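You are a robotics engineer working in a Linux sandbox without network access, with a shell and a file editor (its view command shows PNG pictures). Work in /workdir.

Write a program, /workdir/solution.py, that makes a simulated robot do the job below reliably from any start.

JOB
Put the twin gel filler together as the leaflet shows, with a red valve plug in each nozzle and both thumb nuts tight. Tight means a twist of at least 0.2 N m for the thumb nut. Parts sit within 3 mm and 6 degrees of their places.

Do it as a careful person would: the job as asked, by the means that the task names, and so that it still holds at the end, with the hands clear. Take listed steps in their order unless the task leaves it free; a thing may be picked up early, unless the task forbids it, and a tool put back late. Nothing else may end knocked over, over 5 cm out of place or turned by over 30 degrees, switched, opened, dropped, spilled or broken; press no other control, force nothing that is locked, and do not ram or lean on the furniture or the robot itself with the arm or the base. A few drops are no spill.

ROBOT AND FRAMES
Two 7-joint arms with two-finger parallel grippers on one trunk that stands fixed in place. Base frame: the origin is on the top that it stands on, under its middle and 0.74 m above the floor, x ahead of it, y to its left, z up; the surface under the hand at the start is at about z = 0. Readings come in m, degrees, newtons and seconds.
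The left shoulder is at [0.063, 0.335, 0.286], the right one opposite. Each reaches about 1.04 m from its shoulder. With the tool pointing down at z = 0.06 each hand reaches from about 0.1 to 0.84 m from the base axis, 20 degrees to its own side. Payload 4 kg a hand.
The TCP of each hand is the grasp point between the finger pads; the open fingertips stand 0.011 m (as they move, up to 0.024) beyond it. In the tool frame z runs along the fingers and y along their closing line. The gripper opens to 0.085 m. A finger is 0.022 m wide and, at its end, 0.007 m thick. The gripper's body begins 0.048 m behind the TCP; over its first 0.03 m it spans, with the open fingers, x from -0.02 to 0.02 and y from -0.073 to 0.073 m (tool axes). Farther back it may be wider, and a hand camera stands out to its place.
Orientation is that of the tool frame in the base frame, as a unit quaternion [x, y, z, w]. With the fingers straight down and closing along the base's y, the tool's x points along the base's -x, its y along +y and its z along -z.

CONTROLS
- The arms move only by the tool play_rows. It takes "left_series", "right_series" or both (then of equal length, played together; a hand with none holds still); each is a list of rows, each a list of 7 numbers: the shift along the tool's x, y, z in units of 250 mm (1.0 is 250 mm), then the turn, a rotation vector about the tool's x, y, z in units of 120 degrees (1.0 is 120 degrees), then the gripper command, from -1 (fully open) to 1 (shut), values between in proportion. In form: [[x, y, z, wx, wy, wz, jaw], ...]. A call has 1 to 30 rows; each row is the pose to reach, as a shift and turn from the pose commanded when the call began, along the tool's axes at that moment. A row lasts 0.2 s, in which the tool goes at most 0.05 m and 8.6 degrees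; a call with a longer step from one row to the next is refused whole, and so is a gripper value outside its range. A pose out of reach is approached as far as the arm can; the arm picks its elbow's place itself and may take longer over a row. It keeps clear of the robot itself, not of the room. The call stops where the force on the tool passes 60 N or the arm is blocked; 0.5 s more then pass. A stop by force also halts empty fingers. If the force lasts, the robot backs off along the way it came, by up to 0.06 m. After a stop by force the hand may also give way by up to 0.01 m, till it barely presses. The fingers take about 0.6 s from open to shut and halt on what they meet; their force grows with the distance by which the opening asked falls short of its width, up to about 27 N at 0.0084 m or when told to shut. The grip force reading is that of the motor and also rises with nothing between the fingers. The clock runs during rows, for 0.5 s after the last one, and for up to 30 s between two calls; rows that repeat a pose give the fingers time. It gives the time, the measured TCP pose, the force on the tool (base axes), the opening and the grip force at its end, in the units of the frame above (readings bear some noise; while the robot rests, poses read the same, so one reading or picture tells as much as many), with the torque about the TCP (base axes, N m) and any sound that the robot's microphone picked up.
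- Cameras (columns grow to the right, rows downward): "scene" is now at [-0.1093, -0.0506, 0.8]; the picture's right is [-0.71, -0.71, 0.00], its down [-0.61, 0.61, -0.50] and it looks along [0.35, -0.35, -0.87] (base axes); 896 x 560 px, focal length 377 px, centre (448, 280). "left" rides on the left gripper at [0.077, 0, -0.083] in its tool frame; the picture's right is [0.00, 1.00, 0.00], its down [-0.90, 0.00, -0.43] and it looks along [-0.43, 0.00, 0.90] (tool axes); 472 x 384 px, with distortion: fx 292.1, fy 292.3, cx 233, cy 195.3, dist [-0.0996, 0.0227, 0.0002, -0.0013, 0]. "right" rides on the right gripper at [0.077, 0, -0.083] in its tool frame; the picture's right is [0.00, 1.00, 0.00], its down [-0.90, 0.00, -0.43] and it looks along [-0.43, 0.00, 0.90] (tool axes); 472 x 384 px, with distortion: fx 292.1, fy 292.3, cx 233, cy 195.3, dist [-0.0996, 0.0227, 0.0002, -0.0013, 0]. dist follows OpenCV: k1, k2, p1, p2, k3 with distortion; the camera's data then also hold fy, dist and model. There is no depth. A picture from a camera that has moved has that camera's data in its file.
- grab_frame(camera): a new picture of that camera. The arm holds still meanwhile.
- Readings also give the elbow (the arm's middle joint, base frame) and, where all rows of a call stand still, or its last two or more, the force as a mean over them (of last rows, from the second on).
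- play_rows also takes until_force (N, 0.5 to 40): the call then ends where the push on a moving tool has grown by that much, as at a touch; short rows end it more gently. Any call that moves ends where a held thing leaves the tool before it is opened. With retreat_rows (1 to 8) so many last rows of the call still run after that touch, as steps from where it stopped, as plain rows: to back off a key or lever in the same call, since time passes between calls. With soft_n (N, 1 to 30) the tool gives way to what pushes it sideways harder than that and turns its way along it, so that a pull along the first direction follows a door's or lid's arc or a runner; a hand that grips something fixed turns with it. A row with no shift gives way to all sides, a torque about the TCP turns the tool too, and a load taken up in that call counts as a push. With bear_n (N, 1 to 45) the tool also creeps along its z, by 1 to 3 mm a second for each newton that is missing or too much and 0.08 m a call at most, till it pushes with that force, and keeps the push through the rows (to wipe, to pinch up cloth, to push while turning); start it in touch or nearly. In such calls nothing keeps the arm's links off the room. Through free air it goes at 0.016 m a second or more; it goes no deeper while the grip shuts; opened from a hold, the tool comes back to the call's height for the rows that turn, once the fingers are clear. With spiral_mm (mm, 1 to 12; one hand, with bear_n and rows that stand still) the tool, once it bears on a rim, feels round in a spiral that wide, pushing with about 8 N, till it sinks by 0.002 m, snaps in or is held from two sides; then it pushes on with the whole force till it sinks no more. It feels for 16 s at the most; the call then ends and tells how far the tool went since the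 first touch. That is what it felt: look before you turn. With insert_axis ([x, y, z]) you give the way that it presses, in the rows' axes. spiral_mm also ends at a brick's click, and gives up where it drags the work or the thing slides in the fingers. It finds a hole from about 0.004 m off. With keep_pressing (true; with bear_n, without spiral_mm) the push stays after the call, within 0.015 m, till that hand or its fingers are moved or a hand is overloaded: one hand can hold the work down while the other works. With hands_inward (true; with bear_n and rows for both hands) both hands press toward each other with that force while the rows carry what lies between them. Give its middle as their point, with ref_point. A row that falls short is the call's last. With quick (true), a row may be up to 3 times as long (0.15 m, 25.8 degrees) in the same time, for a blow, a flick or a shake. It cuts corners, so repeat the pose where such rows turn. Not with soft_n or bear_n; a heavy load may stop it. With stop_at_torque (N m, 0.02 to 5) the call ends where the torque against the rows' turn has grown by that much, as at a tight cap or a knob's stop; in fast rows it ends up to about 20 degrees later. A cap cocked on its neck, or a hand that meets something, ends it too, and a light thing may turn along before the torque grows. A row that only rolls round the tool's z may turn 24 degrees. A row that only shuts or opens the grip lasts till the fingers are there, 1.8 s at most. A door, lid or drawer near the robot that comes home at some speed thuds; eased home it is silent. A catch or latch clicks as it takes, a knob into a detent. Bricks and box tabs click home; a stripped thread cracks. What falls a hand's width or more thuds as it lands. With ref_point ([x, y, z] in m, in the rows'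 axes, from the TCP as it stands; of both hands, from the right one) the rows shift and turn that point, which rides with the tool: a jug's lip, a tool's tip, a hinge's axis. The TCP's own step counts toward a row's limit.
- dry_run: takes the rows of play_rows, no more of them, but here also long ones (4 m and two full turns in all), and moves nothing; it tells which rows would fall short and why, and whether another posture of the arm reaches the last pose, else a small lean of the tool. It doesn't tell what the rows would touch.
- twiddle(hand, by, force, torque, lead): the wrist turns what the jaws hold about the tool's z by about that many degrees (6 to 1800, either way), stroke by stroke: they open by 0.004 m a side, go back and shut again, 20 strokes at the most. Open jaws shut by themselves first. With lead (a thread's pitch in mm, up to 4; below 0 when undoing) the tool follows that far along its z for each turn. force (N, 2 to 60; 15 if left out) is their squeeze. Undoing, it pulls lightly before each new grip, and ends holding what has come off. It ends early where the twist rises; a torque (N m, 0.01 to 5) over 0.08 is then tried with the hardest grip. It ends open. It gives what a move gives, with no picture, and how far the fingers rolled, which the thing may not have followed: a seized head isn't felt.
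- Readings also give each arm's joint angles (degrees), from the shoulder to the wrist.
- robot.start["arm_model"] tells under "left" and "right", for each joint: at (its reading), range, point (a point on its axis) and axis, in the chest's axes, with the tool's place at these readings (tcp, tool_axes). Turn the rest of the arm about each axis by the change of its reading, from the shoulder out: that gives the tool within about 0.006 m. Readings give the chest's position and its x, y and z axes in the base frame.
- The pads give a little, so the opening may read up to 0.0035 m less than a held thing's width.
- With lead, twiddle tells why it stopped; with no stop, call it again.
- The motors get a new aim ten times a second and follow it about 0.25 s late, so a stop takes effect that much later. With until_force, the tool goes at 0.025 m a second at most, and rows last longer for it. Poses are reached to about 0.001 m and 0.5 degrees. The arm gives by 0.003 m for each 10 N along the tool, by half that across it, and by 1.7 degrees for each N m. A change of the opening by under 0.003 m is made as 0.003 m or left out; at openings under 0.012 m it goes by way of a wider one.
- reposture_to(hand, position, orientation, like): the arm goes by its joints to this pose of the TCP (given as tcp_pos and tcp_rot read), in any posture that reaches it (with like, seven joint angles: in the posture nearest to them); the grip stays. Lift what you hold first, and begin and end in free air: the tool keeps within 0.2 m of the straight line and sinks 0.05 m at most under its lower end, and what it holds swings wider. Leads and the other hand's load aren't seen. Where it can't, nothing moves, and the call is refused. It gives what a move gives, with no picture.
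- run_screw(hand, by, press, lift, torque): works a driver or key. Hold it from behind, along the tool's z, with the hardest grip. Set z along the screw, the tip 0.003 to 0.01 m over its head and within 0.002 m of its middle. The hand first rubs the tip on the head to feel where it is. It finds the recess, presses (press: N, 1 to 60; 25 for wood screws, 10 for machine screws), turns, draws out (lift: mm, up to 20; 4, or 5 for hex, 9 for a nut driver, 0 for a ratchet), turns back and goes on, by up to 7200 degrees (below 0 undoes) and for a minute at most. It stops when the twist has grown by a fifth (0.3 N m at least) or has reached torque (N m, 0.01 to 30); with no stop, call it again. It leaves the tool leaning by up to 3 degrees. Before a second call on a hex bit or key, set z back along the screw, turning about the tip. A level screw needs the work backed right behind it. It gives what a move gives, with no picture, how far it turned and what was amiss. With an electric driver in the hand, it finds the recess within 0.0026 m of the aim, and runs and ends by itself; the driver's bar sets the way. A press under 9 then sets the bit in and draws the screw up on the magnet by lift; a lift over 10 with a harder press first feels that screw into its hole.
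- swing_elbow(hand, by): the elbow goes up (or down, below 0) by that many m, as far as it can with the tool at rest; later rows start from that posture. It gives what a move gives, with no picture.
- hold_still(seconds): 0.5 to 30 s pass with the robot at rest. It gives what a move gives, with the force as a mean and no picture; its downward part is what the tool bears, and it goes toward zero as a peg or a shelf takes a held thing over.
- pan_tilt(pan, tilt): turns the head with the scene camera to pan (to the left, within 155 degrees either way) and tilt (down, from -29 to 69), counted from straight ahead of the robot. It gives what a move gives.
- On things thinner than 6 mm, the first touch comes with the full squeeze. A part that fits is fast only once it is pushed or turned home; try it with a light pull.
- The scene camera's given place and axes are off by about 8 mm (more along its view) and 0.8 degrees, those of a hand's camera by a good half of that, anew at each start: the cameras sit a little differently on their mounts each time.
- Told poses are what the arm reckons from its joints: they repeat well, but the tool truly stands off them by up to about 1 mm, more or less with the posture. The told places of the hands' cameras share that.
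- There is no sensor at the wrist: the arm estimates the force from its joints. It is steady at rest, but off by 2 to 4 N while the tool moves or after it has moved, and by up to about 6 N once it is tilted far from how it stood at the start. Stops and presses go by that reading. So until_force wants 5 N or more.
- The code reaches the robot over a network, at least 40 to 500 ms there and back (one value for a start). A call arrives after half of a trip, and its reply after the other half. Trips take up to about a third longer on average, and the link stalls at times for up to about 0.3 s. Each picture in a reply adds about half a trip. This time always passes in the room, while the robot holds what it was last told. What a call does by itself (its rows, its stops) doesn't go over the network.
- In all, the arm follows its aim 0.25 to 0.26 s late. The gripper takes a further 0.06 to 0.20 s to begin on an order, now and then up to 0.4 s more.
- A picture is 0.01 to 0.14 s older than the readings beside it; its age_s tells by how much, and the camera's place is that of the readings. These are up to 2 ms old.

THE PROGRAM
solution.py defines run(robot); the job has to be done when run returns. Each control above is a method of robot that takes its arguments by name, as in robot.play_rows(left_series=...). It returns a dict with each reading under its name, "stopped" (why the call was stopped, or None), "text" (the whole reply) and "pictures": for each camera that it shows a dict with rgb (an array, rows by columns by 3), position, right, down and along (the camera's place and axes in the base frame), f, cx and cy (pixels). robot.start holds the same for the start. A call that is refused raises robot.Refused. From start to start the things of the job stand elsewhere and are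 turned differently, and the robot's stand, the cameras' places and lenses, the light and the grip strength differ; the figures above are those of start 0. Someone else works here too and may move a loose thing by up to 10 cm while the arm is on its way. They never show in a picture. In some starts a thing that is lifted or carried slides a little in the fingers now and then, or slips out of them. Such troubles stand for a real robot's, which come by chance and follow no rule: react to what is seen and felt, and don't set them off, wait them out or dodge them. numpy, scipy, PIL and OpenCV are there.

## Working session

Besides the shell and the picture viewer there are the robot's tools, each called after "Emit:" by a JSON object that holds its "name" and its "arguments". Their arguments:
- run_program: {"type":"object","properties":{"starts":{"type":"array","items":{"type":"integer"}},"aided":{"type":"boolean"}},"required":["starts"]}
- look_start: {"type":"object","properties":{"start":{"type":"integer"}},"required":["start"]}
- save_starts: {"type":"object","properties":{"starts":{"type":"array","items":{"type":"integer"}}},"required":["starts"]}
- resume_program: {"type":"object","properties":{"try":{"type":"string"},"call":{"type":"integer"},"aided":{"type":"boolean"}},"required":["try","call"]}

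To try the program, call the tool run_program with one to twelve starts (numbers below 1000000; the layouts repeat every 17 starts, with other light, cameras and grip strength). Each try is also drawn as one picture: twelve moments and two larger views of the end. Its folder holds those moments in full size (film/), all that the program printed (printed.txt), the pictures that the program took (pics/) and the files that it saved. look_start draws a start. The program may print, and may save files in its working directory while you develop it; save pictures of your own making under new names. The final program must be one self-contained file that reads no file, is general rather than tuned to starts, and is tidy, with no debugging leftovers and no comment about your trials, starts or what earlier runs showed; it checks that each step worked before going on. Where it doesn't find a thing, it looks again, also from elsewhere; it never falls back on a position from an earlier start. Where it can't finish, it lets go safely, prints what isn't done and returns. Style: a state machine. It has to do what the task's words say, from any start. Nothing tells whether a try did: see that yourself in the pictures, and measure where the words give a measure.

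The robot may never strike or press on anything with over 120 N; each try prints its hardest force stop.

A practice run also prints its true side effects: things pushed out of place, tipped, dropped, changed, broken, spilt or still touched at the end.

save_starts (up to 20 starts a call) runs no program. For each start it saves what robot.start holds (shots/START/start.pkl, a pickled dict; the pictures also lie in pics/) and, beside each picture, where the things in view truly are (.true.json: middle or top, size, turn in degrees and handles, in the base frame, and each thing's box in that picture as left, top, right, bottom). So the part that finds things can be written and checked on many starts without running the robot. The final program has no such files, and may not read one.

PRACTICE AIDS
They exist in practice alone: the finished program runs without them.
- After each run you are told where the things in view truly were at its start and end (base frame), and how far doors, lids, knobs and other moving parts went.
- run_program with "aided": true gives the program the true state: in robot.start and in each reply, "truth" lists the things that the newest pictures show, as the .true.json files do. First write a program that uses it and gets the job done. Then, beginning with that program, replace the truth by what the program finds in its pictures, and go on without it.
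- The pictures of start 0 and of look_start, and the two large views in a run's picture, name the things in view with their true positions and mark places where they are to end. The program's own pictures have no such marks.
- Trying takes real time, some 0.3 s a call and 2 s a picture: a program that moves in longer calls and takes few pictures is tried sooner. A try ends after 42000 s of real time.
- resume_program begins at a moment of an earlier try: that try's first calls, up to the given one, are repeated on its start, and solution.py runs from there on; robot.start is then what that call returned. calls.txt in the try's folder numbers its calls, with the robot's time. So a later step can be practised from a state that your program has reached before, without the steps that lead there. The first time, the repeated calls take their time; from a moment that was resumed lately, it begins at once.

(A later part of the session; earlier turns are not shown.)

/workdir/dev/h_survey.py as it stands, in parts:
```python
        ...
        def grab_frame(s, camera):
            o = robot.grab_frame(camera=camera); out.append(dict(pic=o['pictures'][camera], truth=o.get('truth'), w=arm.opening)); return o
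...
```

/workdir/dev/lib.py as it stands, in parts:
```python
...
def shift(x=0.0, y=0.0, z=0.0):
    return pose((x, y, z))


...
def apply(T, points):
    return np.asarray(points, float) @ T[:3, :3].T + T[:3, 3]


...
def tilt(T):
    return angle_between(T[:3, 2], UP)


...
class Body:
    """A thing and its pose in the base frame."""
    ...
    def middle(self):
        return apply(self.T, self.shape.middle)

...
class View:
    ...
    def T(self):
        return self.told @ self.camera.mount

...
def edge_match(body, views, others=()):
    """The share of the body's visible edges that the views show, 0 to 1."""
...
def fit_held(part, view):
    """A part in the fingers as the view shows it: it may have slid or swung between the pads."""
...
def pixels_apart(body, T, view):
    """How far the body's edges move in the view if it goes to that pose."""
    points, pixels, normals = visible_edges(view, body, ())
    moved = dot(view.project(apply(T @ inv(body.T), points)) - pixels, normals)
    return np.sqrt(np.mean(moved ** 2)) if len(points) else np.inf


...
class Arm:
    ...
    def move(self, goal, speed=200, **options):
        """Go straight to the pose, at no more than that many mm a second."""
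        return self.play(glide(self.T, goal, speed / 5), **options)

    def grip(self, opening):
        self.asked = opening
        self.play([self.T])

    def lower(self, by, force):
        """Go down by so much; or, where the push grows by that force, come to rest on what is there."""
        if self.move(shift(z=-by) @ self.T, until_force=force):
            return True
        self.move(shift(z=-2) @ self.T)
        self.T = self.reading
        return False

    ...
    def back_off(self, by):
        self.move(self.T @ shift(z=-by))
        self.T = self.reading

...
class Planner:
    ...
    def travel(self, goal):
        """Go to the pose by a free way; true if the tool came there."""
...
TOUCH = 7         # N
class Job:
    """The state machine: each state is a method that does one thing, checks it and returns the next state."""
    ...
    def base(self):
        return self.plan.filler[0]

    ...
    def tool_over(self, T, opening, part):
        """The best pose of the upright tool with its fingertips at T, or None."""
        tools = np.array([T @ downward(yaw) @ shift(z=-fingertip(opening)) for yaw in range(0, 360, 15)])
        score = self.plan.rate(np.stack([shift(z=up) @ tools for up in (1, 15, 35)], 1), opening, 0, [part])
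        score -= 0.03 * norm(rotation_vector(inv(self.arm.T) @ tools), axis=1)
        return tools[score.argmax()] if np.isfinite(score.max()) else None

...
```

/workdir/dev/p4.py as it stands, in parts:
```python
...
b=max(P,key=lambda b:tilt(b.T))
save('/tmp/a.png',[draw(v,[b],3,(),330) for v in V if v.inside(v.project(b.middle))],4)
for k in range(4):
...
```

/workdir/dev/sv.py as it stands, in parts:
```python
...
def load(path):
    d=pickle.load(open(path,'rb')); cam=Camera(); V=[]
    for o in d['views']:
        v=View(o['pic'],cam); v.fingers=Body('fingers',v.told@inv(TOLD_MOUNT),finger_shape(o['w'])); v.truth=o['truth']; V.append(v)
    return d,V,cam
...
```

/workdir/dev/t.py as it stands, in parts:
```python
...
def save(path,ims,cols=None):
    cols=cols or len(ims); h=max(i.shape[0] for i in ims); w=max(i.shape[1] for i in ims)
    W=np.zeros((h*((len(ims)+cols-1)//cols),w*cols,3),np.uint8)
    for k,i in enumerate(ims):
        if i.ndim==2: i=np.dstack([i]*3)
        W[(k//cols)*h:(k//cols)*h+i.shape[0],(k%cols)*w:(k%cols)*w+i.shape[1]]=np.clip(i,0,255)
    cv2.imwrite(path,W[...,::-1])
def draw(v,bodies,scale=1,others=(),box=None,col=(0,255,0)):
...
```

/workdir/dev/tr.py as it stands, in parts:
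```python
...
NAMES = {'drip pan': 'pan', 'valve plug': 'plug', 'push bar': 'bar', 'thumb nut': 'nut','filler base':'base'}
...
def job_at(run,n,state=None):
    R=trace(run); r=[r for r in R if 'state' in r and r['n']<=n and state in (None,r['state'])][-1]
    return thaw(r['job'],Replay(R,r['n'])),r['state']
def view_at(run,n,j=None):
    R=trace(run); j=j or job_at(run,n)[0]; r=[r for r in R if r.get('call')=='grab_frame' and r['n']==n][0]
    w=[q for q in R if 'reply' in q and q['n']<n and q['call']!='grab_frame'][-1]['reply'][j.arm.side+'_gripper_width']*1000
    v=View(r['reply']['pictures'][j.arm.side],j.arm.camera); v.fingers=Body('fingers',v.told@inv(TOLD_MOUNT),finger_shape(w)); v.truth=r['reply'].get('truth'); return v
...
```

```bash
cd /workdir/dev && python3 tr.py 024_start13 565 640 | cut -c1-200; cat t.py | head -40; ls ../runs/024_start13/film
```

```text
  565 924.2 play  [ -47.2 -166.3  144.4] w39.5 F[-0.7  1.4 -0.4]  
  566 look [ -46.4 -166.1  144.3] sh bar[ -45.1 -139.9    7. ]t0
  567 927.3 play  [ -17.8 -145.1  143.7] w39.5 F[-1.5 -0.5  1. ]  
  568 look [ -16.2 -145.8  143.3] sh bar[ -45.1 -139.9    7. ]t0
== 568 choose bar 
== 568 pick bar lean 0 at [ 627.3 -281.    15. ] tilt 0 final True
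  569 928.8 play  [ -17.4 -145.4  143.5] w39.5 F[ 0.1 -0.1  1.2]  
  570 933.4 play  [ -41.6 -140.1  101.3] w39.5 F[ 1.3 -0.7  1.8]  
  571 934.5 play  [ -44.7 -139.4   97.8] w39.5 F[ 0.9 -0.1  0.2]  
  572 look [ -43.6 -139.2   97.7] sh bar[ -45.1 -139.9    7. ]t0
  573 935.7 play  [ -43.5 -140.8   45.2] w39.5 F[ 0.1  0.7 -0.3]  
  574 937.0 play {'until_force': 9} [ -44.5 -140.1   26.4] w39.5 F[0.8 0.1 0.8]  
  575 938.0 play  [ -44.5 -140.    26.3] w22.0 F[0.8 0.1 1. ]  
  576 look [ -43.2 -139.6   26.4] sh bar[ -45.1 -139.9    7. ]t0
  577 939.8 play  [ -44.2 -140.    66.7] w22.0 F[ 0.2 -0.4 -1.9]  
== 577 carry bar load off [-0.3  0.1  0.4] [ 0.   0.1 -0.1]
  578 941.2 play  [-12.3 -61.1 192. ] w0.0 F[ 0.1 -2.4  0.3] stopped in row 5 (right hand): the held thing 
== 578 search bar 
  579 942.4 play  [-12.1 -60.5 191.8] w39.9 F[-0.1 -0.7  0.3]  
  580 946.7 play  [-11.3 -70.4 152.9] w39.9 F[1.1 0.7 0.7]  
  581 look [ -9.7 -70.  152.6] sh bar[-19.7 -69.1   7. ]t180
  582 952.5 play  [-30.  -80.5 149.8] w39.9 F[ 0.7  0.3 -0.1]  
  583 look [-28.9 -80.1 149.7] sh bar[-19.7 -69.1   7. ]t180
  584 954.7 play  [ -6.9 -86.9 150.6] w39.9 F[-0.1 -0.  -0.6]  
  585 look [ -6.3 -86.6 150.6] sh bar[-19.7 -69.1   7. ]t180
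  586 957.1 play  [ -7.  -87.1 151.5] w39.9 F[ 1.1  0.3 -1.1]  
  587 958.5 play  [   7.2 -145.1  277. ] w39.9 F[ 1.6 -1.   0.4]  
  588 look [   8.2 -145.3  277.1] sh bar[-19.7 -69.1   7. ]t180
  589 961.5 play  [-95.7 -87.6 276.5] w39.9 F[ 1.8  0.1 -0. ]  
  590 look [-94.5 -87.1 276.7] sh bar[-19.7 -69.1   7. ]t180
  591 964.9 play  [-17.9 -46.5 289.9] w39.9 F[-1.5 -0.5  0.9]  
  592 look [-16.7 -46.1 289.6] sh bar[-19.7 -69.1   7. ]t180
== 592 choose bar 
== 592 choose bar 
== 592 search bar 
  593 968.0 play  [-18.1 -46.5 289.5] w39.9 F[-0.6 -0.2 -0.4]  
  594 970.6 play  [-70.9 -61.9 194.5] w39.9 F[ 1.6 -0.3  1.8]  
  595 look [-69.8 -61.8 194.6] sh bar[-19.7 -69.1   7. ]t180
  596 973.6 play  [ -31.1 -120.1  194.1] w39.9 F[-0.3  1.3  0.4]  
  597 look [ -30.  -120.2  194. ] sh bar[-19.7 -69.1   7. ]t180
  598 976.6 play  [ 31.5 -84.6 194.6] w39.9 F[-0.7 -0.4  0.4]  
  599 look [ 32.5 -84.3 194.5] sh bar[-19.7 -69.1   7. ]t180
  600 979.3 play  [ 63.4 -95.  266.1] w39.9 F[-0.6  0.4 -0.5]  
  601 look [ 64.6 -95.1 266.2] sh bar[-19.7 -69.1   7. ]t180
  602 982.2 play  [ -37.8 -153.1  265.7] w39.9 F[ 2.3  1.3 -0.6]  
  603 look [ -37.2 -153.1  266.3] sh bar[-19.7 -69.1   7. ]t180
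  604 985.3 play  [-104.7  -57.3  266.4] w39.9 F[ 0.6 -0.7  1.2]  
  605 look [-103.3  -57.2  266.1] sh bar[-19.7 -69.1   7. ]t180
  606 991.5 play  [-172.    43.8  231.6] w39.9 F[ 2.5 -0.2 -0. ]  
  607 992.9 play  [-185.5   63.9  224.8] w39.9 F[ 1.3 -0.8  0.3]  
  608 look [-185.    64.2  224.9] sh bar[-19.7 -69.1   7. ]t180
  609 998.0 play  [-259.4 -104.3  235.1] w39.9 F[0.2 1.5 0.2]  
  610 999.2 play  [-270.  -126.7  235.6] w39.9 F[0.4 1.4 0.5]  
  611 look [-268.8 -126.9  235.2] sh bar[-19.7 -69.1   7. ]t180
  612 1004.4 play  [   7.4 -124.9  227.1] w39.9 F[-0.2  1.1 -1. ]  
  613 1005.6 play  [  45.5 -125.6  225.7] w39.9 F[ 0.4  0.3 -0.6]  
  614 look [  46.8 -125.7  225.8] sh bar[-19.7 -69.1   7. ]t180
  615 1010.0 play  [-28.6  63.9 235.3] w39.9 F[1.1 0.4 1.5]  
  616 look [-27.4  63.9 235.6] sh bar[-19.7 -69.1   7. ]t180
  617 1013.6 play  [264.8  74.8 223.4] w39.9 F[-1.1 -0.4  0.8]  
  618 look [265.9  74.7 223.3] sh bar[-19.7 -69.1   7. ]t180
  619 1018.5 play  [135.4 -99.3 224.6] w39.9 F[1.4 1.1 0.5]  
  620 1019.7 play  [ 116.7 -125.6  225.2] w39.9 F[1.8 0.9 1. ]  
  621 look [ 117.8 -125.3  225.1] sh bar[-19.7 -69.1   7. ]t180
  622 1021.5 play  [ 308.2 -124.4  224.8] w39.9 F[-0.8 -0.1 -0.8]  
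  623 look [ 309.1 -124.1  224.7] sh bar[-19.7 -69.1   7. ]t180
  624 1023.2 play  [308.3  64.3 224.2] w39.9 F[ 0.7 -1.6 -0.1]  
  625 look [309.4  64.4 224.3] sh bar[-19.7 -69.1   7. ]t180
== 625 choose bar 
== 625 search bar 
  626 1025.0 play  [308.   63.9 224.4] w39.9 F[ 0.4 -1.6  0.5]  
  627 1028.5 play  [-16.3 -76.9 154.8] w39.9 F[ 0.1 -0.5  1.8]  
  628 look [-15.3 -76.6 154.9] sh bar[-19.7 -69.1   7. ]t180
  629 1033.0 play  [-41.2 -82.8 152.1] w39.9 F[ 2.3  2.1 -0.8]  
  630 look [-39.9 -82.8 151.9] sh bar[-19.7 -69.1   7. ]t180
  631 1035.7 play  [-11.9 -94.  152.1] w39.9 F[-1.3  0.7 -1.4]  
  632 look [-11.3 -93.8 152.1] sh bar[-19.7 -69.1   7. ]t180
== 632 choose bar 
== 632 choose bar 
== 632 search bar 
  633 1038.8 play  [-12.3 -94.1 152.1] w39.9 F[-1.3  0.9 -1.4]  
  634 1041.1 play  [ 29.9 -83.9 194.5] w39.9 F[ 0.5  0.1 -1.2]  
  635 look [ 30.9 -84.  194.8] sh bar[-19.7 -69.1   7. ]t180
  636 1044.0 play  [ -31.3 -120.1  194.8] w39.9 F[ 1.9  0.9 -0.9]  
  637 look [ -30.4 -120.   194.3] sh bar[-19.7 -69.1   7. ]t180
  638 1047.0 play  [-69.8 -62.2 194. ] w39.9 F[ 1.8 -0.7  0.8]  
  639 look [-68.9 -62.  194.2] sh bar[-19.7 -69.1   7. ]t180
== 639 choose bar 
== 639 give_up bar 
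  640 1050.0 play  [-70.5 -62.1 317.5] w39.9 F[-0.4 -0.6 -1. ]  
== 640 end bar 
import sys,pickle,glob,json; sys.path.insert(0,'/workdir/dev')
from lib import *
class R_: pass
def fake(i):
    r=R_(); r.start=pickle.load(open(f'/workdir/shots/{i}/start.pkl','rb')); return r
def save(path,ims,cols=None):
    cols=cols or len(ims); h=max(i.shape[0] for i in ims); w=max(i.shape[1] for i in ims)
    W=np.zeros((h*((len(ims)+cols-1)//cols),w*cols,3),np.uint8)
    for k,i in enumerate(ims):
        if i.ndim==2: i=np.dstack([i]*3)
        W[(k//cols)*h:(k//cols)*h+i.shape[0],(k%cols)*w:(k%cols)*w+i.shape[1]]=np.clip(i,0,255)
    cv2.imwrite(path,W[...,::-1])
def draw(v,bodies,scale=1,others=(),box=None,col=(0,255,0)):
    im=cv2.resize(v.image.astype(np.uint8),None,fx=scale,fy=scale,interpolation=cv2.INTER_CUBIC); pts=[]
    for b in bodies:
        uv=visible_edges(v,b,[*bodies,*others])[1]; pts.append(uv)
        for p in uv: cv2.circle(im,tuple(np.round((p+0.5)*scale-0.5).astype(int)),0 if scale<3 else 1,col,-1)
    if box:
        c=v.project(bodies[0].middle)*scale
        x0=int(np.clip(c[0]-box/2,0,max(0,im.shape[1]-box))); y0=int(np.clip(c[1]-box/2,0,max(0,im.shape[0]-box))); im=im[y0:y0+box,x0:x0+box]
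    return im
00_0s.png
01_40s.png
02_91s.png
03_133s.png
04_193s.png
05_246s.png
06_346s.png
07_430s.png
08_595s.png
09_819s.png
10_914s.png
11_1050s.png
```

```bash
cd /workdir/dev && cat h_x.py; cat ../build.py; python3 tr.py 024_start13 40 60 | cut -c1-170; python3 tr.py 024_start13 290 330 | cut -c1-170
```

```text
_roll = Arm.roll
def _r(self, opening, by, sink=0.0, **o):
    q = self.joints[-1]
    r = _roll(self, opening, by, sink, **o)
    if not opening:
        t = self.robot.grab_frame(camera=self.side)['truth']
        print(f'roll {by:.0f} q7 {q}->{self.joints[-1]} T {self.torque[2]} w {self.opening:.1f}', [t['yaw'] for t in t if 'nut' in t['name']], self.reply['stopped'])
    return r
Arm.roll = _r
_call = Arm.call
def _c(self, c, **a):
    r = _call(self, c, **a)
    t = self.robot.grab_frame(camera=self.side)['truth']
    print(c, self.reply['time'], self.reply['fingers rolled'], self.reply['strokes'], self.joints[-1], self.reply['stopped'], [t['yaw'] for t in t if 'nut' in t['name']])
    return r
Arm.call = _c
_rd = Job.run_down
def _first(self):
    Job.run_down = _rd
    if self.reach_nut(self.plan.filler[-1], 30):
        for k in range(4):
            self.arm.call("twiddle", by=45, force=30, torque=TIGHT)
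            self.arm.roll(36, self.arm.twist - 30)
    self.arm.back_off(35)
    return self.run_down
Job.run_down = _first
import sys,glob
out=''.join(open(f).read() for f in sorted(glob.glob('/workdir/src/*.py')))
open('/workdir/dev/lib.py','w').write(out)
for h in sys.argv[1:]: out+='\n\n'+open(f'/workdir/dev/{h}.py').read()
open('/workdir/solution.py','w').write(out)
  40 look [  2.7 -27.   89.8] ip pan[-0.9 -1.3 20. ]t0
== 40 advance pan 
  41 95.0 play  [  1.8 -27.5 237.5] w14.0 F[ 1.6 -1.  -0.4]  
== 41 choose nozzle plate 
== 41 pick nozzle plate lean 0 at [ 678.  -515.3   22. ] tilt 0 final True
  42 96.5 play  [  1.4 -27.7 236.6] w65.5 F[ 0.8 -0.8  0.6]  
  43 99.2 play  [-245.7  -10.4   99.1] w65.5 F[ 1.8 -1.   0.7]  
  44 look [-244.7  -10.2   98.8]  plate[-246.2  -10.6   14. ]t0
  45 100.5 play  [-246.6  -11.1   49.6] w65.5 F[ 2.2 -0.4  0.5]  
  46 101.8 play {'until_force': 9} [-246.2  -11.1   30.8] w65.5 F[0.4 0.3 0.9]  
  47 103.5 play  [-246.1  -11.    31. ] w50.0 F[ 1.5 -0.2  1.3]  
  48 look [-245.2  -10.6   31.1]  plate[-246.2  -10.6   14. ]t0
  49 105.2 play  [-246.6  -11.    70.5] w50.0 F[ 1.1 -0.6 -2.8]  
== 49 carry nozzle plate load off [ 0.3  0.1 -0.5] [-0.  -0.  -0.1]
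  50 108.7 play  [ -0.3 -65.4 213.7] w50.0 F[1.4 0.3 0.1]  
  51 look [  0.8 -65.1 213.7]  plate[ -0.1 -65.7 197. ]t1
== 51 line_up nozzle plate load off [ 0.3  0.1 -0.5] [-0.  -0.  -0.1]
  52 110.9 play  [ -1.5  -0.4 196.8] w50.0 F[ 1.6 -1.  -2.4]  
  53 look [ -0.3  -0.1 196.6]  plate[ -1.7  -0.6 180. ]t0
  54 112.5 play  [ -1.5  -0.9 193. ] w50.0 F[ 1.6 -0.1 -2.3]  
== 54 insert nozzle plate load off [ 0.3  0.1 -0.5] [-0.  -0.  -0.1]
  55 113.7 play {'until_force': 7} [ -1.3  -0.2 176.5] w50.0 F[-0.8 -0.7 -0.6]  
  56 look [ -0.   -0.  176.4]  plate[ -1.    0.1 159. ]t1
  57 118.7 play {'until_force': 7} [-1.5  0.1 98.3] w50.0 F[ 0.4 -1.2  0.9] stopped in row 3 (right hand): the force on t 
  58 119.5 play  [-2.  -0.2 98.2] w50.0 F[ 1.6 -0.5  4.5]  
  59 120.7 play  [ -1.   -0.2 207.9] w50.0 F[ 1.1 -0.6 -2.6]  
== 59 carry nozzle plate load off [ 0.3  0.1 -0.5] [-0.  -0.  -0.1]
  60 122.5 play  [ -1.9 -65.5 213.7] w50.0 F[ 1.9 -0.6 -1.2]  
  290 433.4 play  [-158.5   66.2   35.8] w7.7 F[ 1.6 -0.6  4.5]  
== 290 release piston load off [0.7 0.  0.1] [0. 0. 0.]
  291 435.5 play  [-158.5   66.6   35.8] w15.7 F[0.  0.6 0.9]  
  292 436.5 play  [-158.1   66.3   79.7] w15.7 F[ 1.1 -0.8 -1.8]  
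  293 look [-157.2   66.4   79.6] piston[-163.8   75.2   11. ]t100 piston[-35.1  -1.2 142. ]t0
  294 437.6 play  [-158.    66.5  141.8] w15.7 F[ 0.7 -1.4 -0.2]  
== 294 choose piston 
== 294 pick piston lean 40 at [ 559.  -515.7   25.5] tilt 90 final False
  295 444.6 play  [-158.4   66.9  141.4] w23.4 F[ 0.7 -1.3  0.8]  
  296 450.2 play  [-190.6  132.8   83.4] w23.4 F[ 1.3 -1.6  0.7]  
  297 451.6 play  [-195.4  143.4   74.3] w23.4 F[ 1.1 -0.6  0.3]  
  298 look [-194.4  143.1   74.7] piston[-163.8   75.2   11. ]t100 piston[-35.1  -1.2 142. ]t0
  299 452.8 play  [-178.   108.5   40.8] w23.4 F[0.1 0.3 0.7]  
  300 454.1 play {'until_force': 9} [-172.1   96.    29.1] w23.4 F[ 0.7 -1.3 -0.3]  
  301 455.3 play  [-172.    95.9   29. ] w8.0 F[ 0.7 -1.  -0.5]  
  302 look [-170.6   95.5   29.2] piston[-163.    75.9   11. ]t100 piston[-35.1  -1.2 142. ]t0
  303 457.8 play  [-172.6   95.5   70.3] w8.0 F[ 0.8 -1.1 -1.8]  
== 303 carry piston load off [ 0.1 -0.1  0.8] [0.  0.1 0.1]
  304 462.9 play  [-209.5   73.2   96.6] w8.0 F[ 1.3 -0.1 -0.2]  
  305 look [-208.6   73.1   95.9] piston[-228.1   73.1   74. ]t10 piston[-35.1  -1.2 142. ]t0
== 305 carry piston load off [-6.3 -0.1 -1. ] [-0.4  9.7  0.2]
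  306 465.1 play  [-212.9   73.3  100.2] w8.0 F[ 0.6 -1.6  0.1]  
  307 look [-211.7   73.5  100.4] piston[-227.4   73.8   76. ]t20 piston[-35.1  -1.2 142. ]t0
== 307 line_up piston load off [-6.3 -0.1 -1. ] [-0.4  9.7  0.2]
  308 466.6 play  [-212.7   73.2   82.4] w8.0 F[ 0.4 -0.2 -0.1]  
  309 look [-211.8   73.5   82.9] piston[-228.1   73.1   58. ]t19 piston[-35.1  -1.2 142. ]t0
  310 468.1 play  [-213.3   72.9   78.9] w8.0 F[-0.4  0.1  0.4]  
== 310 insert piston load off [-6.3 -0.1 -1. ] [-0.4  9.7  0.2]
  311 469.4 play {'until_force': 7} [-214.2   72.4   74.3] w8.0 F[ 0.4 -0.1  1. ] stopped in row 1 (right hand): the force on t 
  312 470.2 play  [-213.9   72.6   74.2] w8.0 F[-0.9  0.4  4. ]  
== 312 release piston load off [-6.3 -0.1 -1. ] [-0.4  9.7  0.2]
  313 471.4 play  [-213.5   72.5   71.8] w16.1 F[ 0.9 -0.1  0.5]  
  314 473.1 play  [-191.1   71.9  109.6] w16.1 F[ 0.5  0.4 -0.6]  
  315 look [-190.4   71.8  109.7] piston[-211.1   73.1   47. ]t0 piston[-35.1  -1.2 142. ]t0
  316 474.8 play  [-190.2   72.4  237.5] w16.1 F[-0.8  1.3 -0.1]  
== 316 search piston 
  317 475.8 play  [-190.6   72.5  237.3] w39.9 F[-0.5  1.5 -0.2]  
  318 478.9 play  [-233.1   97.6  149.5] w39.9 F[0.8 0.6 0.6]  
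  319 look [-232.    97.1  150.1] piston[-211.1   73.1   47. ]t0 piston[-35.1  -1.2 142. ]t0
  320 482.1 play  [-244.2   63.8  150.4] w39.9 F[2.1 0.2 0.3]  
  321 look [-243.1   64.1  150.6] piston[-211.1   73.1   47. ]t0 piston[-35.1  -1.2 142. ]t0
  322 485.1 play  [-211.9   49.1  149.3] w39.9 F[-0.3 -0.7  0.8]  
  323 look [-210.8   49.2  149.2] piston[-211.1   73.1   47. ]t0 piston[-35.1  -1.2 142. ]t0
== 323 choose piston 
== 323 pick piston lean 0 at [ 593.5 -548.4   55.5] tilt 0 final True
  324 492.0 play  [-211.8   49.1  149.2] w24.1 F[-0.4 -0.8  0.9]  
  325 495.8 play  [-209.4   72.3  146.2] w24.1 F[-0.4 -1.6  0.1]  
  326 look [-208.1   72.5  146.3] piston[-211.1   73.1   47. ]t0 piston[-35.1  -1.2 142. ]t0
  327 497.0 play  [-210.5   73.6   94.2] w24.1 F[1.  1.4 0.1]  
  328 498.4 play {'until_force': 9} [-209.9   73.5   76.1] w24.1 F[-0.3  0.1  1.9]  
  329 499.6 play  [-209.9   73.4   76.3] w8.0 F[-0.3 -0.1  2. ]  
  330 look [-209.1   73.5   76.2] piston[-210.4   73.8   47. ]t0 piston[-35.1  -1.2 142. ]t0
```

```bash
cd /workdir/dev && cat > p7.py <<'EOF'
from tr import *
# held part: draw the belief (green) and fit_held (second picture) for given looks
ims=[]
for run,n in eval(sys.argv[1]):
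    j,s=job_at(run,n-1); v=view_at(run,n,j); T=v.fingers.T
    b=Body(j.plan.load.kind,T@j.plan.load.T); seen=fit_held(Body(b.kind,T@j.as_seen),v)
    t=min([t for t in v.truth if b.kind in NAMES.get(t['name'],t['name'])],key=lambda t:norm(1000*np.array(t['centre'])-b.middle))
    print(run,n,s,b.kind,'lean',j.task.grasp.lean,'belief',b.middle,round(tilt(b.T)),round(edge_match(b,[v]),2),'seen',seen.middle,round(tilt(seen.T)),round(seen.score,2),'apart',round(pixels_apart(seen,T@j.as_seen,v),1),'truth',1000*np.array(t['centre']),t['tilt'])
    ims+= [draw(v,[b]),draw(v,[seen])]
save('/tmp/a.png',ims,4)
EOF
python3 p7.py "[('024_start13',305),('024_start13',307)]"; python3 tr.py 024_start5 160 215 | grep -E "look|==|until|bear" | cut -c1-170
```

```text
024_start13 305 carry piston lean 40 belief [ 601.9 -556.4   81.8] 0 0.19 seen [ 600.6 -555.6   79.4] 9 0.82 apart 10.6 truth [ 607. -562.   82.] 10
024_start13 307 carry piston lean 40 belief [ 599.3 -555.3   82.5] 0 0.85 seen [ 599.4 -555.4   82.5] 0 0.82 apart 0.2 truth [ 606. -562.   84.] 20
  161 290.7 play {'until_force': 7} [ 31.2  -2.6 128.3] w0.0 F[-1.  -1.3  1.3] stopped in row 1 (right hand): the force on t 
  163 look [ 30.4  -2.5 128.1] e plug[-32.   -0.3  93. ]t0 e plug[33.  -1.8 95. ]t0
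== 164 advance plug 
== 165 choose barrel 
== 165 search barrel 
  168 look [169.2 154.5 154.5] barrel[ -6.6 136.8  24. ]t13 barrel[196.4 150.3  20. ]t0
  170 look [190.6 124.9 154.5] barrel[ -6.6 136.8  24. ]t13 barrel[196.4 150.3  20. ]t0
  172 look [220.8 144.2 154.3] barrel[ -6.6 136.8  24. ]t13 barrel[196.4 150.3  20. ]t0
== 172 choose barrel 
== 172 pick barrel lean 0 at [ 410.  -449.4   36. ] tilt 0 final True
  175 look [ -7.2 132.3 124.8] barrel[ -6.6 136.8  24. ]t13 barrel[196.4 150.3  20. ]t0
  177 316.8 play {'until_force': 9} [ -5.8 133.6  56.7] w56.1 F[-0.4 -0.7  1. ]  
  179 look [ -6.  134.6  57.4] barrel[ -2.3 135.4  24. ]t15 barrel[196.4 150.3  20. ]t0
== 180 carry barrel load off [-1.  -0.2 -1.2] [-0.  -0.1 -0. ]
  182 look [-32.5  -0.2 184.8] barrel[-27.8   1.1 152. ]t15 barrel[196.4 150.3  20. ]t0
== 182 line_up barrel load off [-1.  -0.2 -1.2] [-0.  -0.1 -0. ]
  184 look [-31.1   1.2 167.5] barrel[-27.6   2.4 135. ]t15 barrel[196.5 150.3  20. ]t0
== 185 insert barrel load off [-1.  -0.2 -1.2] [-0.  -0.1 -0. ]
  186 329.0 play {'until_force': 7} [-31.1  -0.4 157.9] w39.9 F[-1.6 -1.6  0.1] stopped in row 1 (right hand): the force on t 
== 188 carry barrel load off [-1.  -0.2 -1.2] [-0.  -0.1 -0. ]
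  190 look [-31.6   0.8 185.7] barrel[-27.2   3.  153. ]t10 barrel[196.1 150.3  20. ]t0
== 190 carry barrel load off [ 4.4 -1.1 -1.4] [-0.3 -8.1 -0. ]
  192 look [-29.9   2.2 186.1] barrel[-29.1   2.1 153. ]t18 barrel[196.4 150.   20. ]t0
== 192 line_up barrel load off [ 4.4 -1.1 -1.4] [-0.3 -8.1 -0. ]
  194 look [-29.6   2.3 167.5] barrel[-28.4   1.8 135. ]t18 barrel[196.3 150.4  20. ]t0
== 195 insert barrel load off [ 4.4 -1.1 -1.4] [-0.3 -8.1 -0. ]
  196 339.2 play {'until_force': 7} [-29.7   0.7 160.9] w39.9 F[-1.3 -1.8  0.8] stopped in row 1 (right hand): the force on t 
  198 346.5 play {'bear_n': 9, 'spiral_mm': 4} [-26.8   4.2 153.5] w39.6 F[-1.7 -2.   1. ] stopped in row 10 (right hand): it sank and b 
  199 347.7 play {'until_force': 7} [-27.1   4.6 153.3] w39.6 F[-1.8 -0.9  1. ] stopped in row 1 (right hand): the force on t 
== 201 carry barrel load off [ 4.4 -1.1 -1.4] [-0.3 -8.1 -0. ]
  203 look [-30.5   2.2 185.7] barrel[-29.    2.1 153. ]t14 barrel[196.4 150.1  20. ]t0
== 203 line_up barrel load off [ 4.4 -1.1 -1.4] [-0.3 -8.1 -0. ]
  205 look [-29.8   2.  167.6] barrel[-27.7   2.  135. ]t14 barrel[196.3 150.1  20. ]t0
== 206 carry barrel load off [-2.4 -1.3 -2. ] [-0.7  1.2  0. ]
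  208 look [-31.6   0.2 186.7] barrel[-26.2   4.8 154. ]t5 barrel[196.3 150.1  20. ]t0
== 208 line_up barrel load off [ 2.3 -0.7 -2. ] [-0.1  0.4  0. ]
  210 look [-34.9  -1.5 166.9] barrel[-30.2   2.1 135. ]t6 barrel[196.7 150.   20. ]t0
== 211 set_aside barrel load off [ 8.3 -0.4 -1.1] [ 0.1 -8.1  0. ]
  213 364.3 play {'until_force': 7} [ -21.7 -147.3   62.3] w39.6 F[-0.5 -0.5  1.2] stopped in row 2 (right hand): the force on t 
```

View /tmp/a.png

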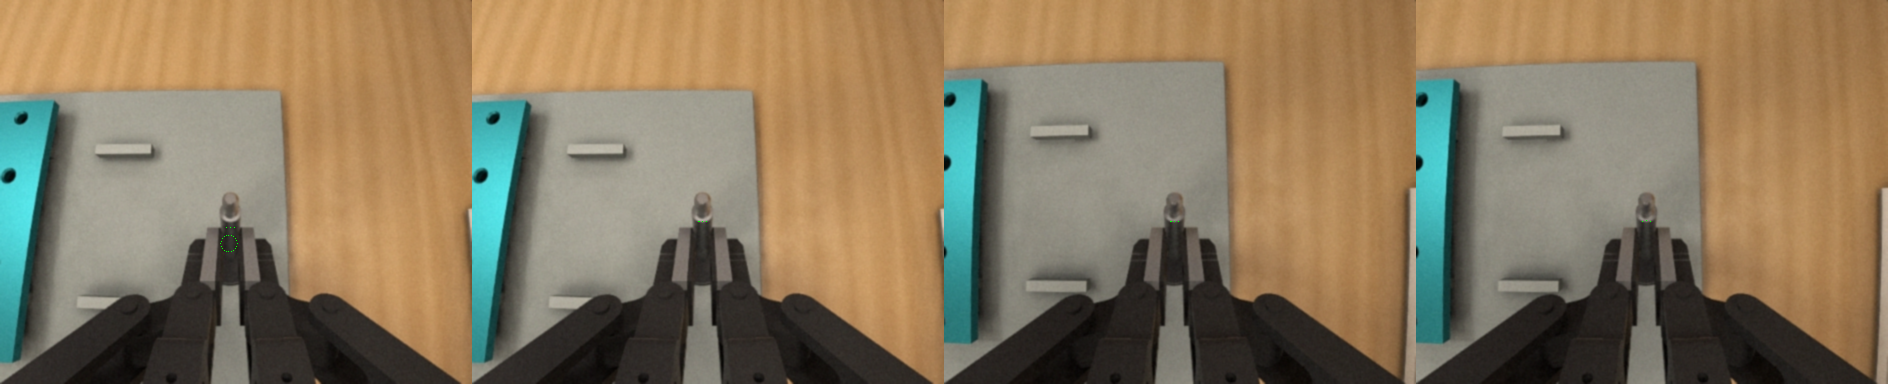

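```bash
cd /workdir/dev && python3 tr.py 024_start15 72 135 | grep -E "look|==|until|bear|w0\.|w4" | cut -c1-190 | head -60; python3 p7.py "[('024_start5',182),('024_start5',190),('024_start10',360),('024_start7',293)]"
```

```text
  72 139.0 play  [-31.2   1.5 137.1] w41.6 F[-1.1 -0.4 -0.6]  
  73 look [-31.8   0.4 137.1] nozzle[-32.6   2.5 107. ]t0 nozzle[166.1 -15.3  21. ]t0
  74 140.8 play  [-31.9  -0.  134.4] w41.6 F[-1.1 -0.1 -1. ]  
== 74 insert nozzle load off [ 0.7  0.2 -0.8] [-0.  -0.2 -0. ]
  75 143.1 play {'until_force': 7} [-31.2  -0.1 104. ] w41.6 F[-1.8  0.   0.9] stopped in row 1 (right hand): the force on t 
  76 143.8 play  [-31.3  -0.2 104. ] w41.6 F[-1.3  0.4  3.9]  
== 76 release nozzle load off [ 0.7  0.2 -0.8] [-0.  -0.2 -0. ]
  79 look [-32.5  -0.5 147.6] nozzle[-32.2   0.7  75. ]t0 nozzle[166.5 -15.5  21. ]t0
== 79 advance nozzle 
== 80 choose nozzle 
== 80 pick nozzle lean 0 at [ 393.1 -218.7   28.2] tilt 0 final True
  83 look [167.4 -16.7 118.5] nozzle[-32.2   0.7  75. ]t0 nozzle[166.5 -15.5  21. ]t0
  85 157.6 play {'until_force': 9} [167.5 -14.8  49.4] w58.4 F[-1.3  0.3  0.5]  
  86 158.9 play  [167.4 -14.8  49.2] w0.0 F[-1.   0.3  0.6]  
== 88 search nozzle 
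  89 162.2 play  [167.5 -14.9 119.8] w40.5 F[-1.6 -0.6 -0.4]  
  90 163.0 play  [166.7 -15.2 152.4] w40.5 F[-2.3  0.1 -1.4]  
  91 164.4 play  [141.2 -20.  149.5] w40.0 F[-1.3  0.1  0. ]  
  92 look [140.7 -21.1 149.3] nozzle[-32.2   0.7  75. ]t0 nozzle[212.4  37.5  21. ]t180
  93 167.3 play  [170.1 -40.8 149.4] w40.5 F[-3.3  0.3  0.3]  
  94 look [169.1 -41.7 149.4] nozzle[-32.2   0.7  75. ]t0 nozzle[212.4  37.5  21. ]t180
  95 170.2 play  [193.9 -15.4 150.8] w40.5 F[-2.1 -0.8  0. ]  
  96 look [193.5 -17.3 150.7] nozzle[-32.2   0.7  75. ]t0 nozzle[212.4  37.5  21. ]t180
== 96 choose nozzle 
== 96 search nozzle 
  97 177.0 play  [194.1 -15.9 150.7] w40.0 F[-1.6 -0.3  0.3]  
  98 177.7 play  [193.9 -15.8 151.9] w40.5 F[-0.9 -0.1  0. ]  
  99 179.9 play  [227.6  15.5 152.9] w40.5 F[-0.5 -0.4 -0.2]  
  100 look [227.2  14.5 153.2] nozzle[-32.2   0.7  75. ]t0 nozzle[212.4  37.5  21. ]t180
  101 182.8 play  [193.2  21.1 153.5] w40.5 F[-0.7  0.6 -0.4]  
  102 look [192.4  20.1 153.3] nozzle[-32.2   0.7  75. ]t0 nozzle[212.4  37.5  21. ]t180
  103 185.7 play  [195.1  56.6 153.4] w40.0 F[-1.  -0.7 -0.2]  
  104 look [194.9  55.2 153.5] nozzle[-32.2   0.7  75. ]t0 nozzle[212.4  37.5  21. ]t180
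== 104 choose nozzle 
== 104 pick nozzle lean 130 at [ 323.2 -224.    28.2] tilt 180 final False
  108 look [274.2  16.   68.7] nozzle[-32.2   0.7  75. ]t0 nozzle[212.4  37.5  21. ]t180
  110 204.2 play {'until_force': 9} [220.4  35.4  24.7] w58.0 F[-1.  -1.1 -0.6]  
  111 205.9 play  [220.5  35.4  24.8] w41.2 F[-1.1 -1.  -0.5]  
  112 look [219.3  34.5  25.1] nozzle[-32.2   0.7  75. ]t0 nozzle[212.4  37.5  21. ]t180
  113 207.7 play  [220.2  35.6  64.8] w41.2 F[-1.2  0.2 -0.7]  
== 113 carry nozzle load off [-0.7 -0.3 -0.4] [ 0.1  0.  -0.1]
  114 214.1 play  [-221.2   78.9   61.5] w41.2 F[-2.2  2.2 -1.7]  
  115 look [-221.6   77.4   61.3] nozzle[-32.2   0.7  75. ]t0 nozzle[-215.4   65.1   54. ]t101
== 115 line_up nozzle load off [0.3 0.2 0.9] [0.4 0.3 0. ]
  116 215.6 play  [-221.4   79.5   43. ] w41.2 F[-1.6  1.6  0. ]  
  117 look [-221.9   78.3   43.2] nozzle[-32.2   0.7  75. ]t0 nozzle[-216.8   66.5   36. ]t101
  118 217.2 play  [-221.7   78.5   38.2] w41.2 F[-1.9  0.6 -0.7]  
== 118 insert nozzle load off [0.3 0.2 0.9] [0.4 0.3 0. ]
  119 218.2 play {'until_force': 7} [-221.9   78.    29.7] w41.2 F[-0.4  1.1  2.6]  
== 119 release nozzle load off [0.3 0.2 0.9] [0.4 0.3 0. ]
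  122 look [-233.5  103.8   63.5] nozzle[-32.2   0.7  75. ]t0 nozzle[-222.4   79.2   14. ]t56
== 123 choose nozzle 
== 123 pick nozzle lean 30 at [ 604.3 -557.8   30. ] tilt 90 final True
  127 look [-187.    -8.3   60.6] nozzle[-32.2   0.7  75. ]t0 nozzle[-222.4   79.2   14. ]t56
  129 234.8 play {'until_force': 9} [-209.7   47.5   24.6] w58.0 F[-2.6 -1.3 -1.6]  
== 132 search nozzle 
024_start5 182 carry barrel lean 0 belief [ 523.3 -373.1  163.4] 0 0.43 seen [ 520.9 -372.7  162.9] 10 0.56 apart 0.4 truth [ 518. -371.  160.] 15
024_start5 190 carry barrel lean 0 belief [ 521.8 -373.5  164.2] 0 0.44 seen [ 520.3 -372.6  163.8] 8 0.58 apart 1.6 truth [ 516. -372.  161.] 10
024_start10 360 carry nut lean 55 belief [375.9 360.2  39.8] 0 0.66 seen [374.  361.1  39.3] 4 0.9 apart 2.3 truth [376. 361.  40.] 4
024_start7 293 carry piston lean 50 belief [ 614.4 -262.5   83. ] 0 0.35 seen [ 612.4 -261.9   79.4] 25 0.68 apart 11.9 truth [ 620. -264.   84.] 9
```

View /tmp/a.png

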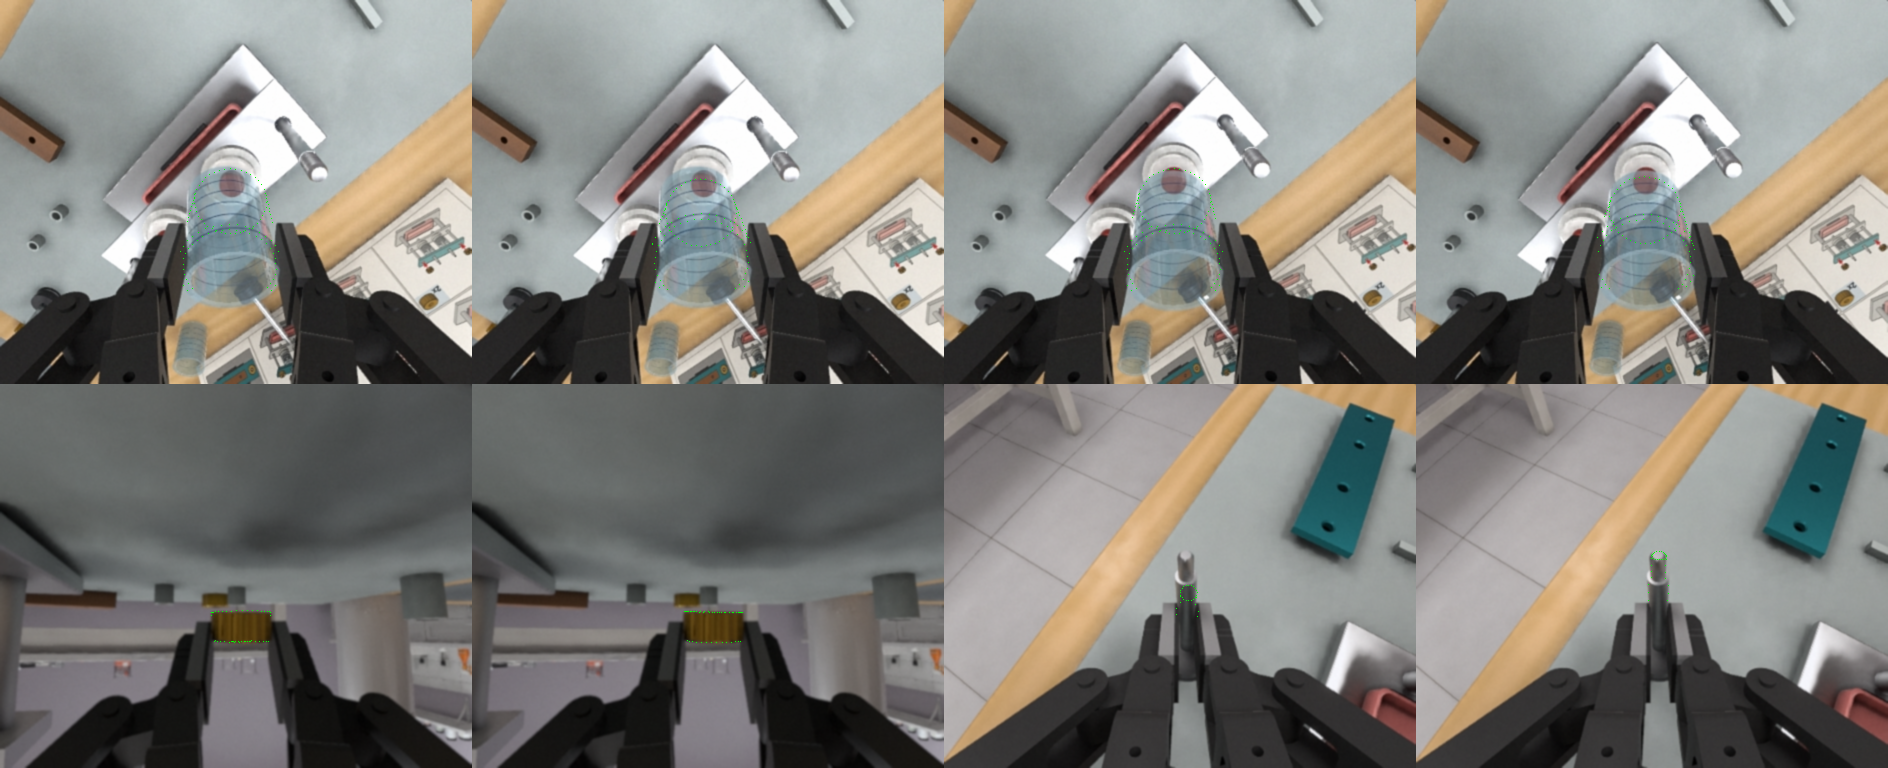

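```bash
cd /workdir/dev && python3 tr.py 024_start10 44 70 | cut -c1-170; python3 tr.py 024_start7 236 275 | grep -E "look|==" | cut -c1-190
```

```text
  44 109.8 play  [ -0.3 -28.1  51.8] w2.8 F[ 1.1 -1.3  1.5]  
== 44 insert pan load off [-1.6 -0.2  0.7] [-0.   0.7  0.3]
  45 111.3 play {'until_force': 7} [ -1.1 -27.9  42.7] w2.8 F[ 0.4 -1.8  2. ] stopped in row 1 (left hand): the force on th 
  46 112.2 play  [ -0.6 -27.9  42.7] w2.8 F[ 1.2 -2.   5.7]  
== 46 release pan load off [-1.6 -0.2  0.7] [-0.   0.7  0.3]
  47 114.1 play  [ -0.5 -28.   42.7] w14.0 F[ 0.  -0.4  0.5]  
  48 115.2 play  [ -0.6 -28.2  85.6] w14.0 F[ 0.6 -0.4 -0.3]  
  49 look [  0.3 -28.   85.4] ip pan[-1.  -0.4 20. ]t0
== 49 advance pan 
  50 117.0 play  [ -0.7 -27.8 237.8] w14.0 F[ 1.2 -1.5  1.2]  
== 50 choose nozzle plate 
== 50 pick nozzle plate lean 0 at [657.4 677.7  22. ] tilt 0 final True
  51 118.6 play  [ -0.8 -27.8 237.4] w66.4 F[ 1.1 -1.6  1.1]  
  52 121.4 play  [-245.4  -10.6  100.7] w66.4 F[ 2.  -0.3  2.2]  
  53 look [-244.1   -9.8   99.7]  plate[-245.7  -10.7   14. ]t0
  54 122.7 play  [-245.3  -11.1   48.1] w66.4 F[ 1.3 -0.2  0.8]  
  55 124.1 play {'until_force': 9} [-245.6  -10.8   30.6] w66.4 F[ 1.7 -0.6  0.8]  
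  56 125.9 play  [-245.7  -10.7   31.2] w50.0 F[ 0.8 -0.1  0.5]  
  57 look [-244.4  -10.2   30.6]  plate[-245.7  -10.7   14. ]t0
  58 128.1 play  [-245.8  -10.9   71.9] w7.6 F[ 0.9 -1.8  1. ] stopped in row 2 (left hand): the held thing  
== 58 carry nozzle plate load off [-0.1  0.1  0. ] [ 0.  -0.   0.2]
== 58 set_aside nozzle plate load off [-0.1  0.1  0. ] [ 0.  -0.   0.2]
  59 130.8 play  [ -60.  -144.8   51.8] w0.0 F[ 0.1 -0.4  0.1]  
  60 133.0 play {'until_force': 7} [ -58.9 -144.3   24.1] w0.0 F[ 2.1 -0.1  3.1] stopped in row 2 (left hand): the force on th 
  61 133.9 play  [ -59.2 -144.5   24.1] w0.0 F[3.  0.8 6.4]  
  62 135.4 play  [ -59.3 -144.5   24.5] w14.0 F[1.8 0.7 1.2]  
  63 136.6 play  [ -58.9 -145.2   92. ] w14.0 F[ 0.6 -0.4 -0. ]  
== 63 search nozzle plate 
  64 137.8 play  [ -58.8 -145.2   92. ] w40.0 F[ 0.6 -0.4 -0.1]  
  65 139.0 play  [ -59.  -144.5  153. ] w40.0 F[ 3.2 -1.5 -0. ]  
  66 141.1 play  [ -76.3 -166.2  150.5] w40.0 F[ 1.5 -0.5  1.8]  
  67 look [ -75.6 -165.5  149.9]  plate[-247.1  -10.7   14. ]t0
  68 144.2 play  [ -79.8 -129.4  150. ] w40.0 F[ 1.  -2.3  1.2]  
  69 look [ -78.5 -129.1  149.1]  plate[-247.1  -10.7   14. ]t0
  70 147.4 play  [ -46.5 -122.5  150.9] w40.0 F[ 0.2 -0.2  0.3]  
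== 236 push piston load off [-0.5  0.3 -0.1] [ 0.   0.3 -0. ]
== 238 release piston load off [-0.5  0.3 -0.1] [ 0.   0.3 -0. ]
  241 look [-33.5  -0.5 204.4] piston[110.3 196.5   3. ]t100 piston[-34.7  -0.8 142. ]t0
== 241 press piston 
  248 look [-33.4   0.  213.5] piston[110.3 196.5   3. ]t100 piston[-34.7  -0.8 142. ]t0
== 249 advance piston 
== 250 choose piston 
== 250 search piston 
  253 look [-73.5  66.6 187.1] piston[110.3 196.5   3. ]t100 piston[-34.7  -0.8 142. ]t0
  255 look [ -1.4 -52.9 206.8] piston[110.3 196.5   3. ]t100 piston[-34.7  -0.8 142. ]t0
  257 look [ 79.2 -59.1 186.9] piston[110.3 196.5   3. ]t100 piston[-34.7  -0.8 142. ]t0
== 257 choose piston 
== 257 search piston 
  260 look [102.9 146.  190.9] piston[110.3 196.5   3. ]t100 piston[-34.7  -0.8 142. ]t0
  262 look [ 57.9 201.1 190.4] piston[110.3 196.5   3. ]t100 piston[-34.7  -0.8 142. ]t0
  264 look [109.9 250.5 189.8] piston[110.3 196.5   3. ]t100 piston[-34.7  -0.8 142. ]t0
== 264 choose piston 
== 264 pick piston lean 95 at [ 280.3 -411.8   10.8] tilt 100 final False
  267 look [ 88.  197.2  89.4] piston[110.3 196.5   3. ]t100 piston[-34.7  -0.8 142. ]t0
  271 look [105.2 191.3  23.3] piston[110.3 196.5   3. ]t100 piston[-34.7  -0.8 142. ]t0
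== 272 carry piston load off [-0.9  0.3  0.5] [ 0.   0.2 -0. ]
  274 look [ -12.5 -149.8   63.9] piston[ -20.6 -145.1   44. ]t90 piston[-34.7  -0.8 142. ]t0
== 274 line_up piston load off [-0.9  0.3  0.5] [ 0.   0.2 -0. ]
```

```bash
cd /workdir/dev && cat > h_x.py <<'EOF'
def _drag(self):
    arm, plan = self.arm, self.plan
    part = [p for p in plan.loose if p.kind == 'bar'][0]
    top = apply(part.T, part.shape.hull)[:, 2].max()
    for force in (4, 10):
        tool = self.tool_over(shift(*part.middle[:2], top), 0, part)
        arm.grip(0)
        print(plan.travel(shift(z=20) @ tool), arm.lower(26, TOUCH))
        way = -25 * self.base.T[:3, 1]
        print(arm.move(shift(*way) @ arm.T, 40, bear_n=force), arm.reply['stopped'], arm.force)
        arm.back_off(60)
        t = [t for t in self.robot.grab_frame(camera=arm.side)['truth'] if 'bar' in t['name']][0]
        c = 1000 * np.array(t['centre'])
        print(force, apply(inv(self.base.T), part.middle), apply(inv(self.base.T), c), t['tilt'], t['yaw'])
        part.T = shift(*(c - part.middle)[:2]) @ part.T
Job.choose = _drag
EOF
echo '[["024_start13",592]]' > resume.json; cd .. && python3 build.py h_spy h_x
```

```text
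(no output)
```

Emit:
{"name": "resume_program", "arguments": {"try": "024_start13", "call": 592, "aided": true}}

```text
start 13: the program ran to its end; ended at 966 s after 1 calls; force stops 0; side effects: none; picture: runs/025_start13/film.png
truly, at the start (base frame, m): drip pan middle [0.651, -0.65, 0.016], turned 110.0 degrees; nozzle plate middle [0.679, -0.516, 0.022], turned 135.0 degrees; nozzle middle [0.18, -0.091, 0.021], turned -114.0 degrees; valve plug middle [0.495, -0.481, 0.018], turned 18.0 degrees; barrel middle [0.325, -0.303, 0.036], turned 95.0 degrees; piston middle [0.332, -0.457, 0.011], turned 171.0 degrees; nozzle middle [0.442, -0.059, 0.029], turned -80.0 degrees; valve plug middle [0.211, -0.238, 0.01], turned 36.0 degrees; barrel middle [0.182, -0.19, 0.036], turned -160.0 degrees; piston middle [0.342, 0.054, 0.047], turned 33.0 degrees; clamp plate middle [0.738, -0.457, 0.022], turned 135.0 degrees; push bar middle [0.629, -0.282, 0.015], turned -48.0 degrees; thumb nut middle [0.274, -0.003, 0.006], turned 56.0 degrees; thumb nut middle [0.223, -0.142, 0.014], turned -81.0 degrees; leaflet middle [0.284, -0.622, 0.133], turned 131.0 degrees; filler base middle [0.499, -0.35, 0.092], turned 135.0 degrees
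truly, at the end (base frame, m): drip pan middle [0.499, -0.349, 0.028], turned 135.0 degrees; nozzle plate middle [0.499, -0.349, 0.084], turned 135.0 degrees; nozzle middle [0.476, -0.326, 0.082], turned -105.0 degrees; barrel middle [0.522, -0.372, 0.124], turned 86.0 degrees; piston middle [0.477, -0.326, 0.15], turned 149.0 degrees; nozzle middle [0.522, -0.372, 0.082], turned -87.0 degrees; piston middle [0.522, -0.372, 0.15], turned 29.0 degrees; clamp plate middle [0.499, -0.35, 0.156], turned 135.0 degrees; push bar middle [0.561, -0.314, 0.015], turned -42.0 degrees; thumb nut middle [0.555, -0.406, 0.166], turned 65.0 degrees; thumb nut middle [0.442, -0.293, 0.166], turned -132.0 degrees; filler base middle [0.499, -0.349, 0.092], turned 135.0 degrees; filler board middle [0.53, -0.318, 0.018], turned 135.0 degrees; leaflet middle [0.284, -0.622, 0.133], turned 131.0 degrees
Traceback (most recent call last):
  File "solution.py", line 1347, in run
    state = state()
  File "solution.py", line 1907, in begin
    return first()
  File "solution.py", line 1923, in _drag
    print(plan.travel(shift(z=20) @ tool), arm.lower(26, TOUCH))
                      ~~~~~~~~~~~~^~~~~~
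ValueError: matmul: Input operand 1 does not have enough dimensions (has 0, gufunc core with signature (n?,k),(k,m?)->(n?,m?) requires 1)
```

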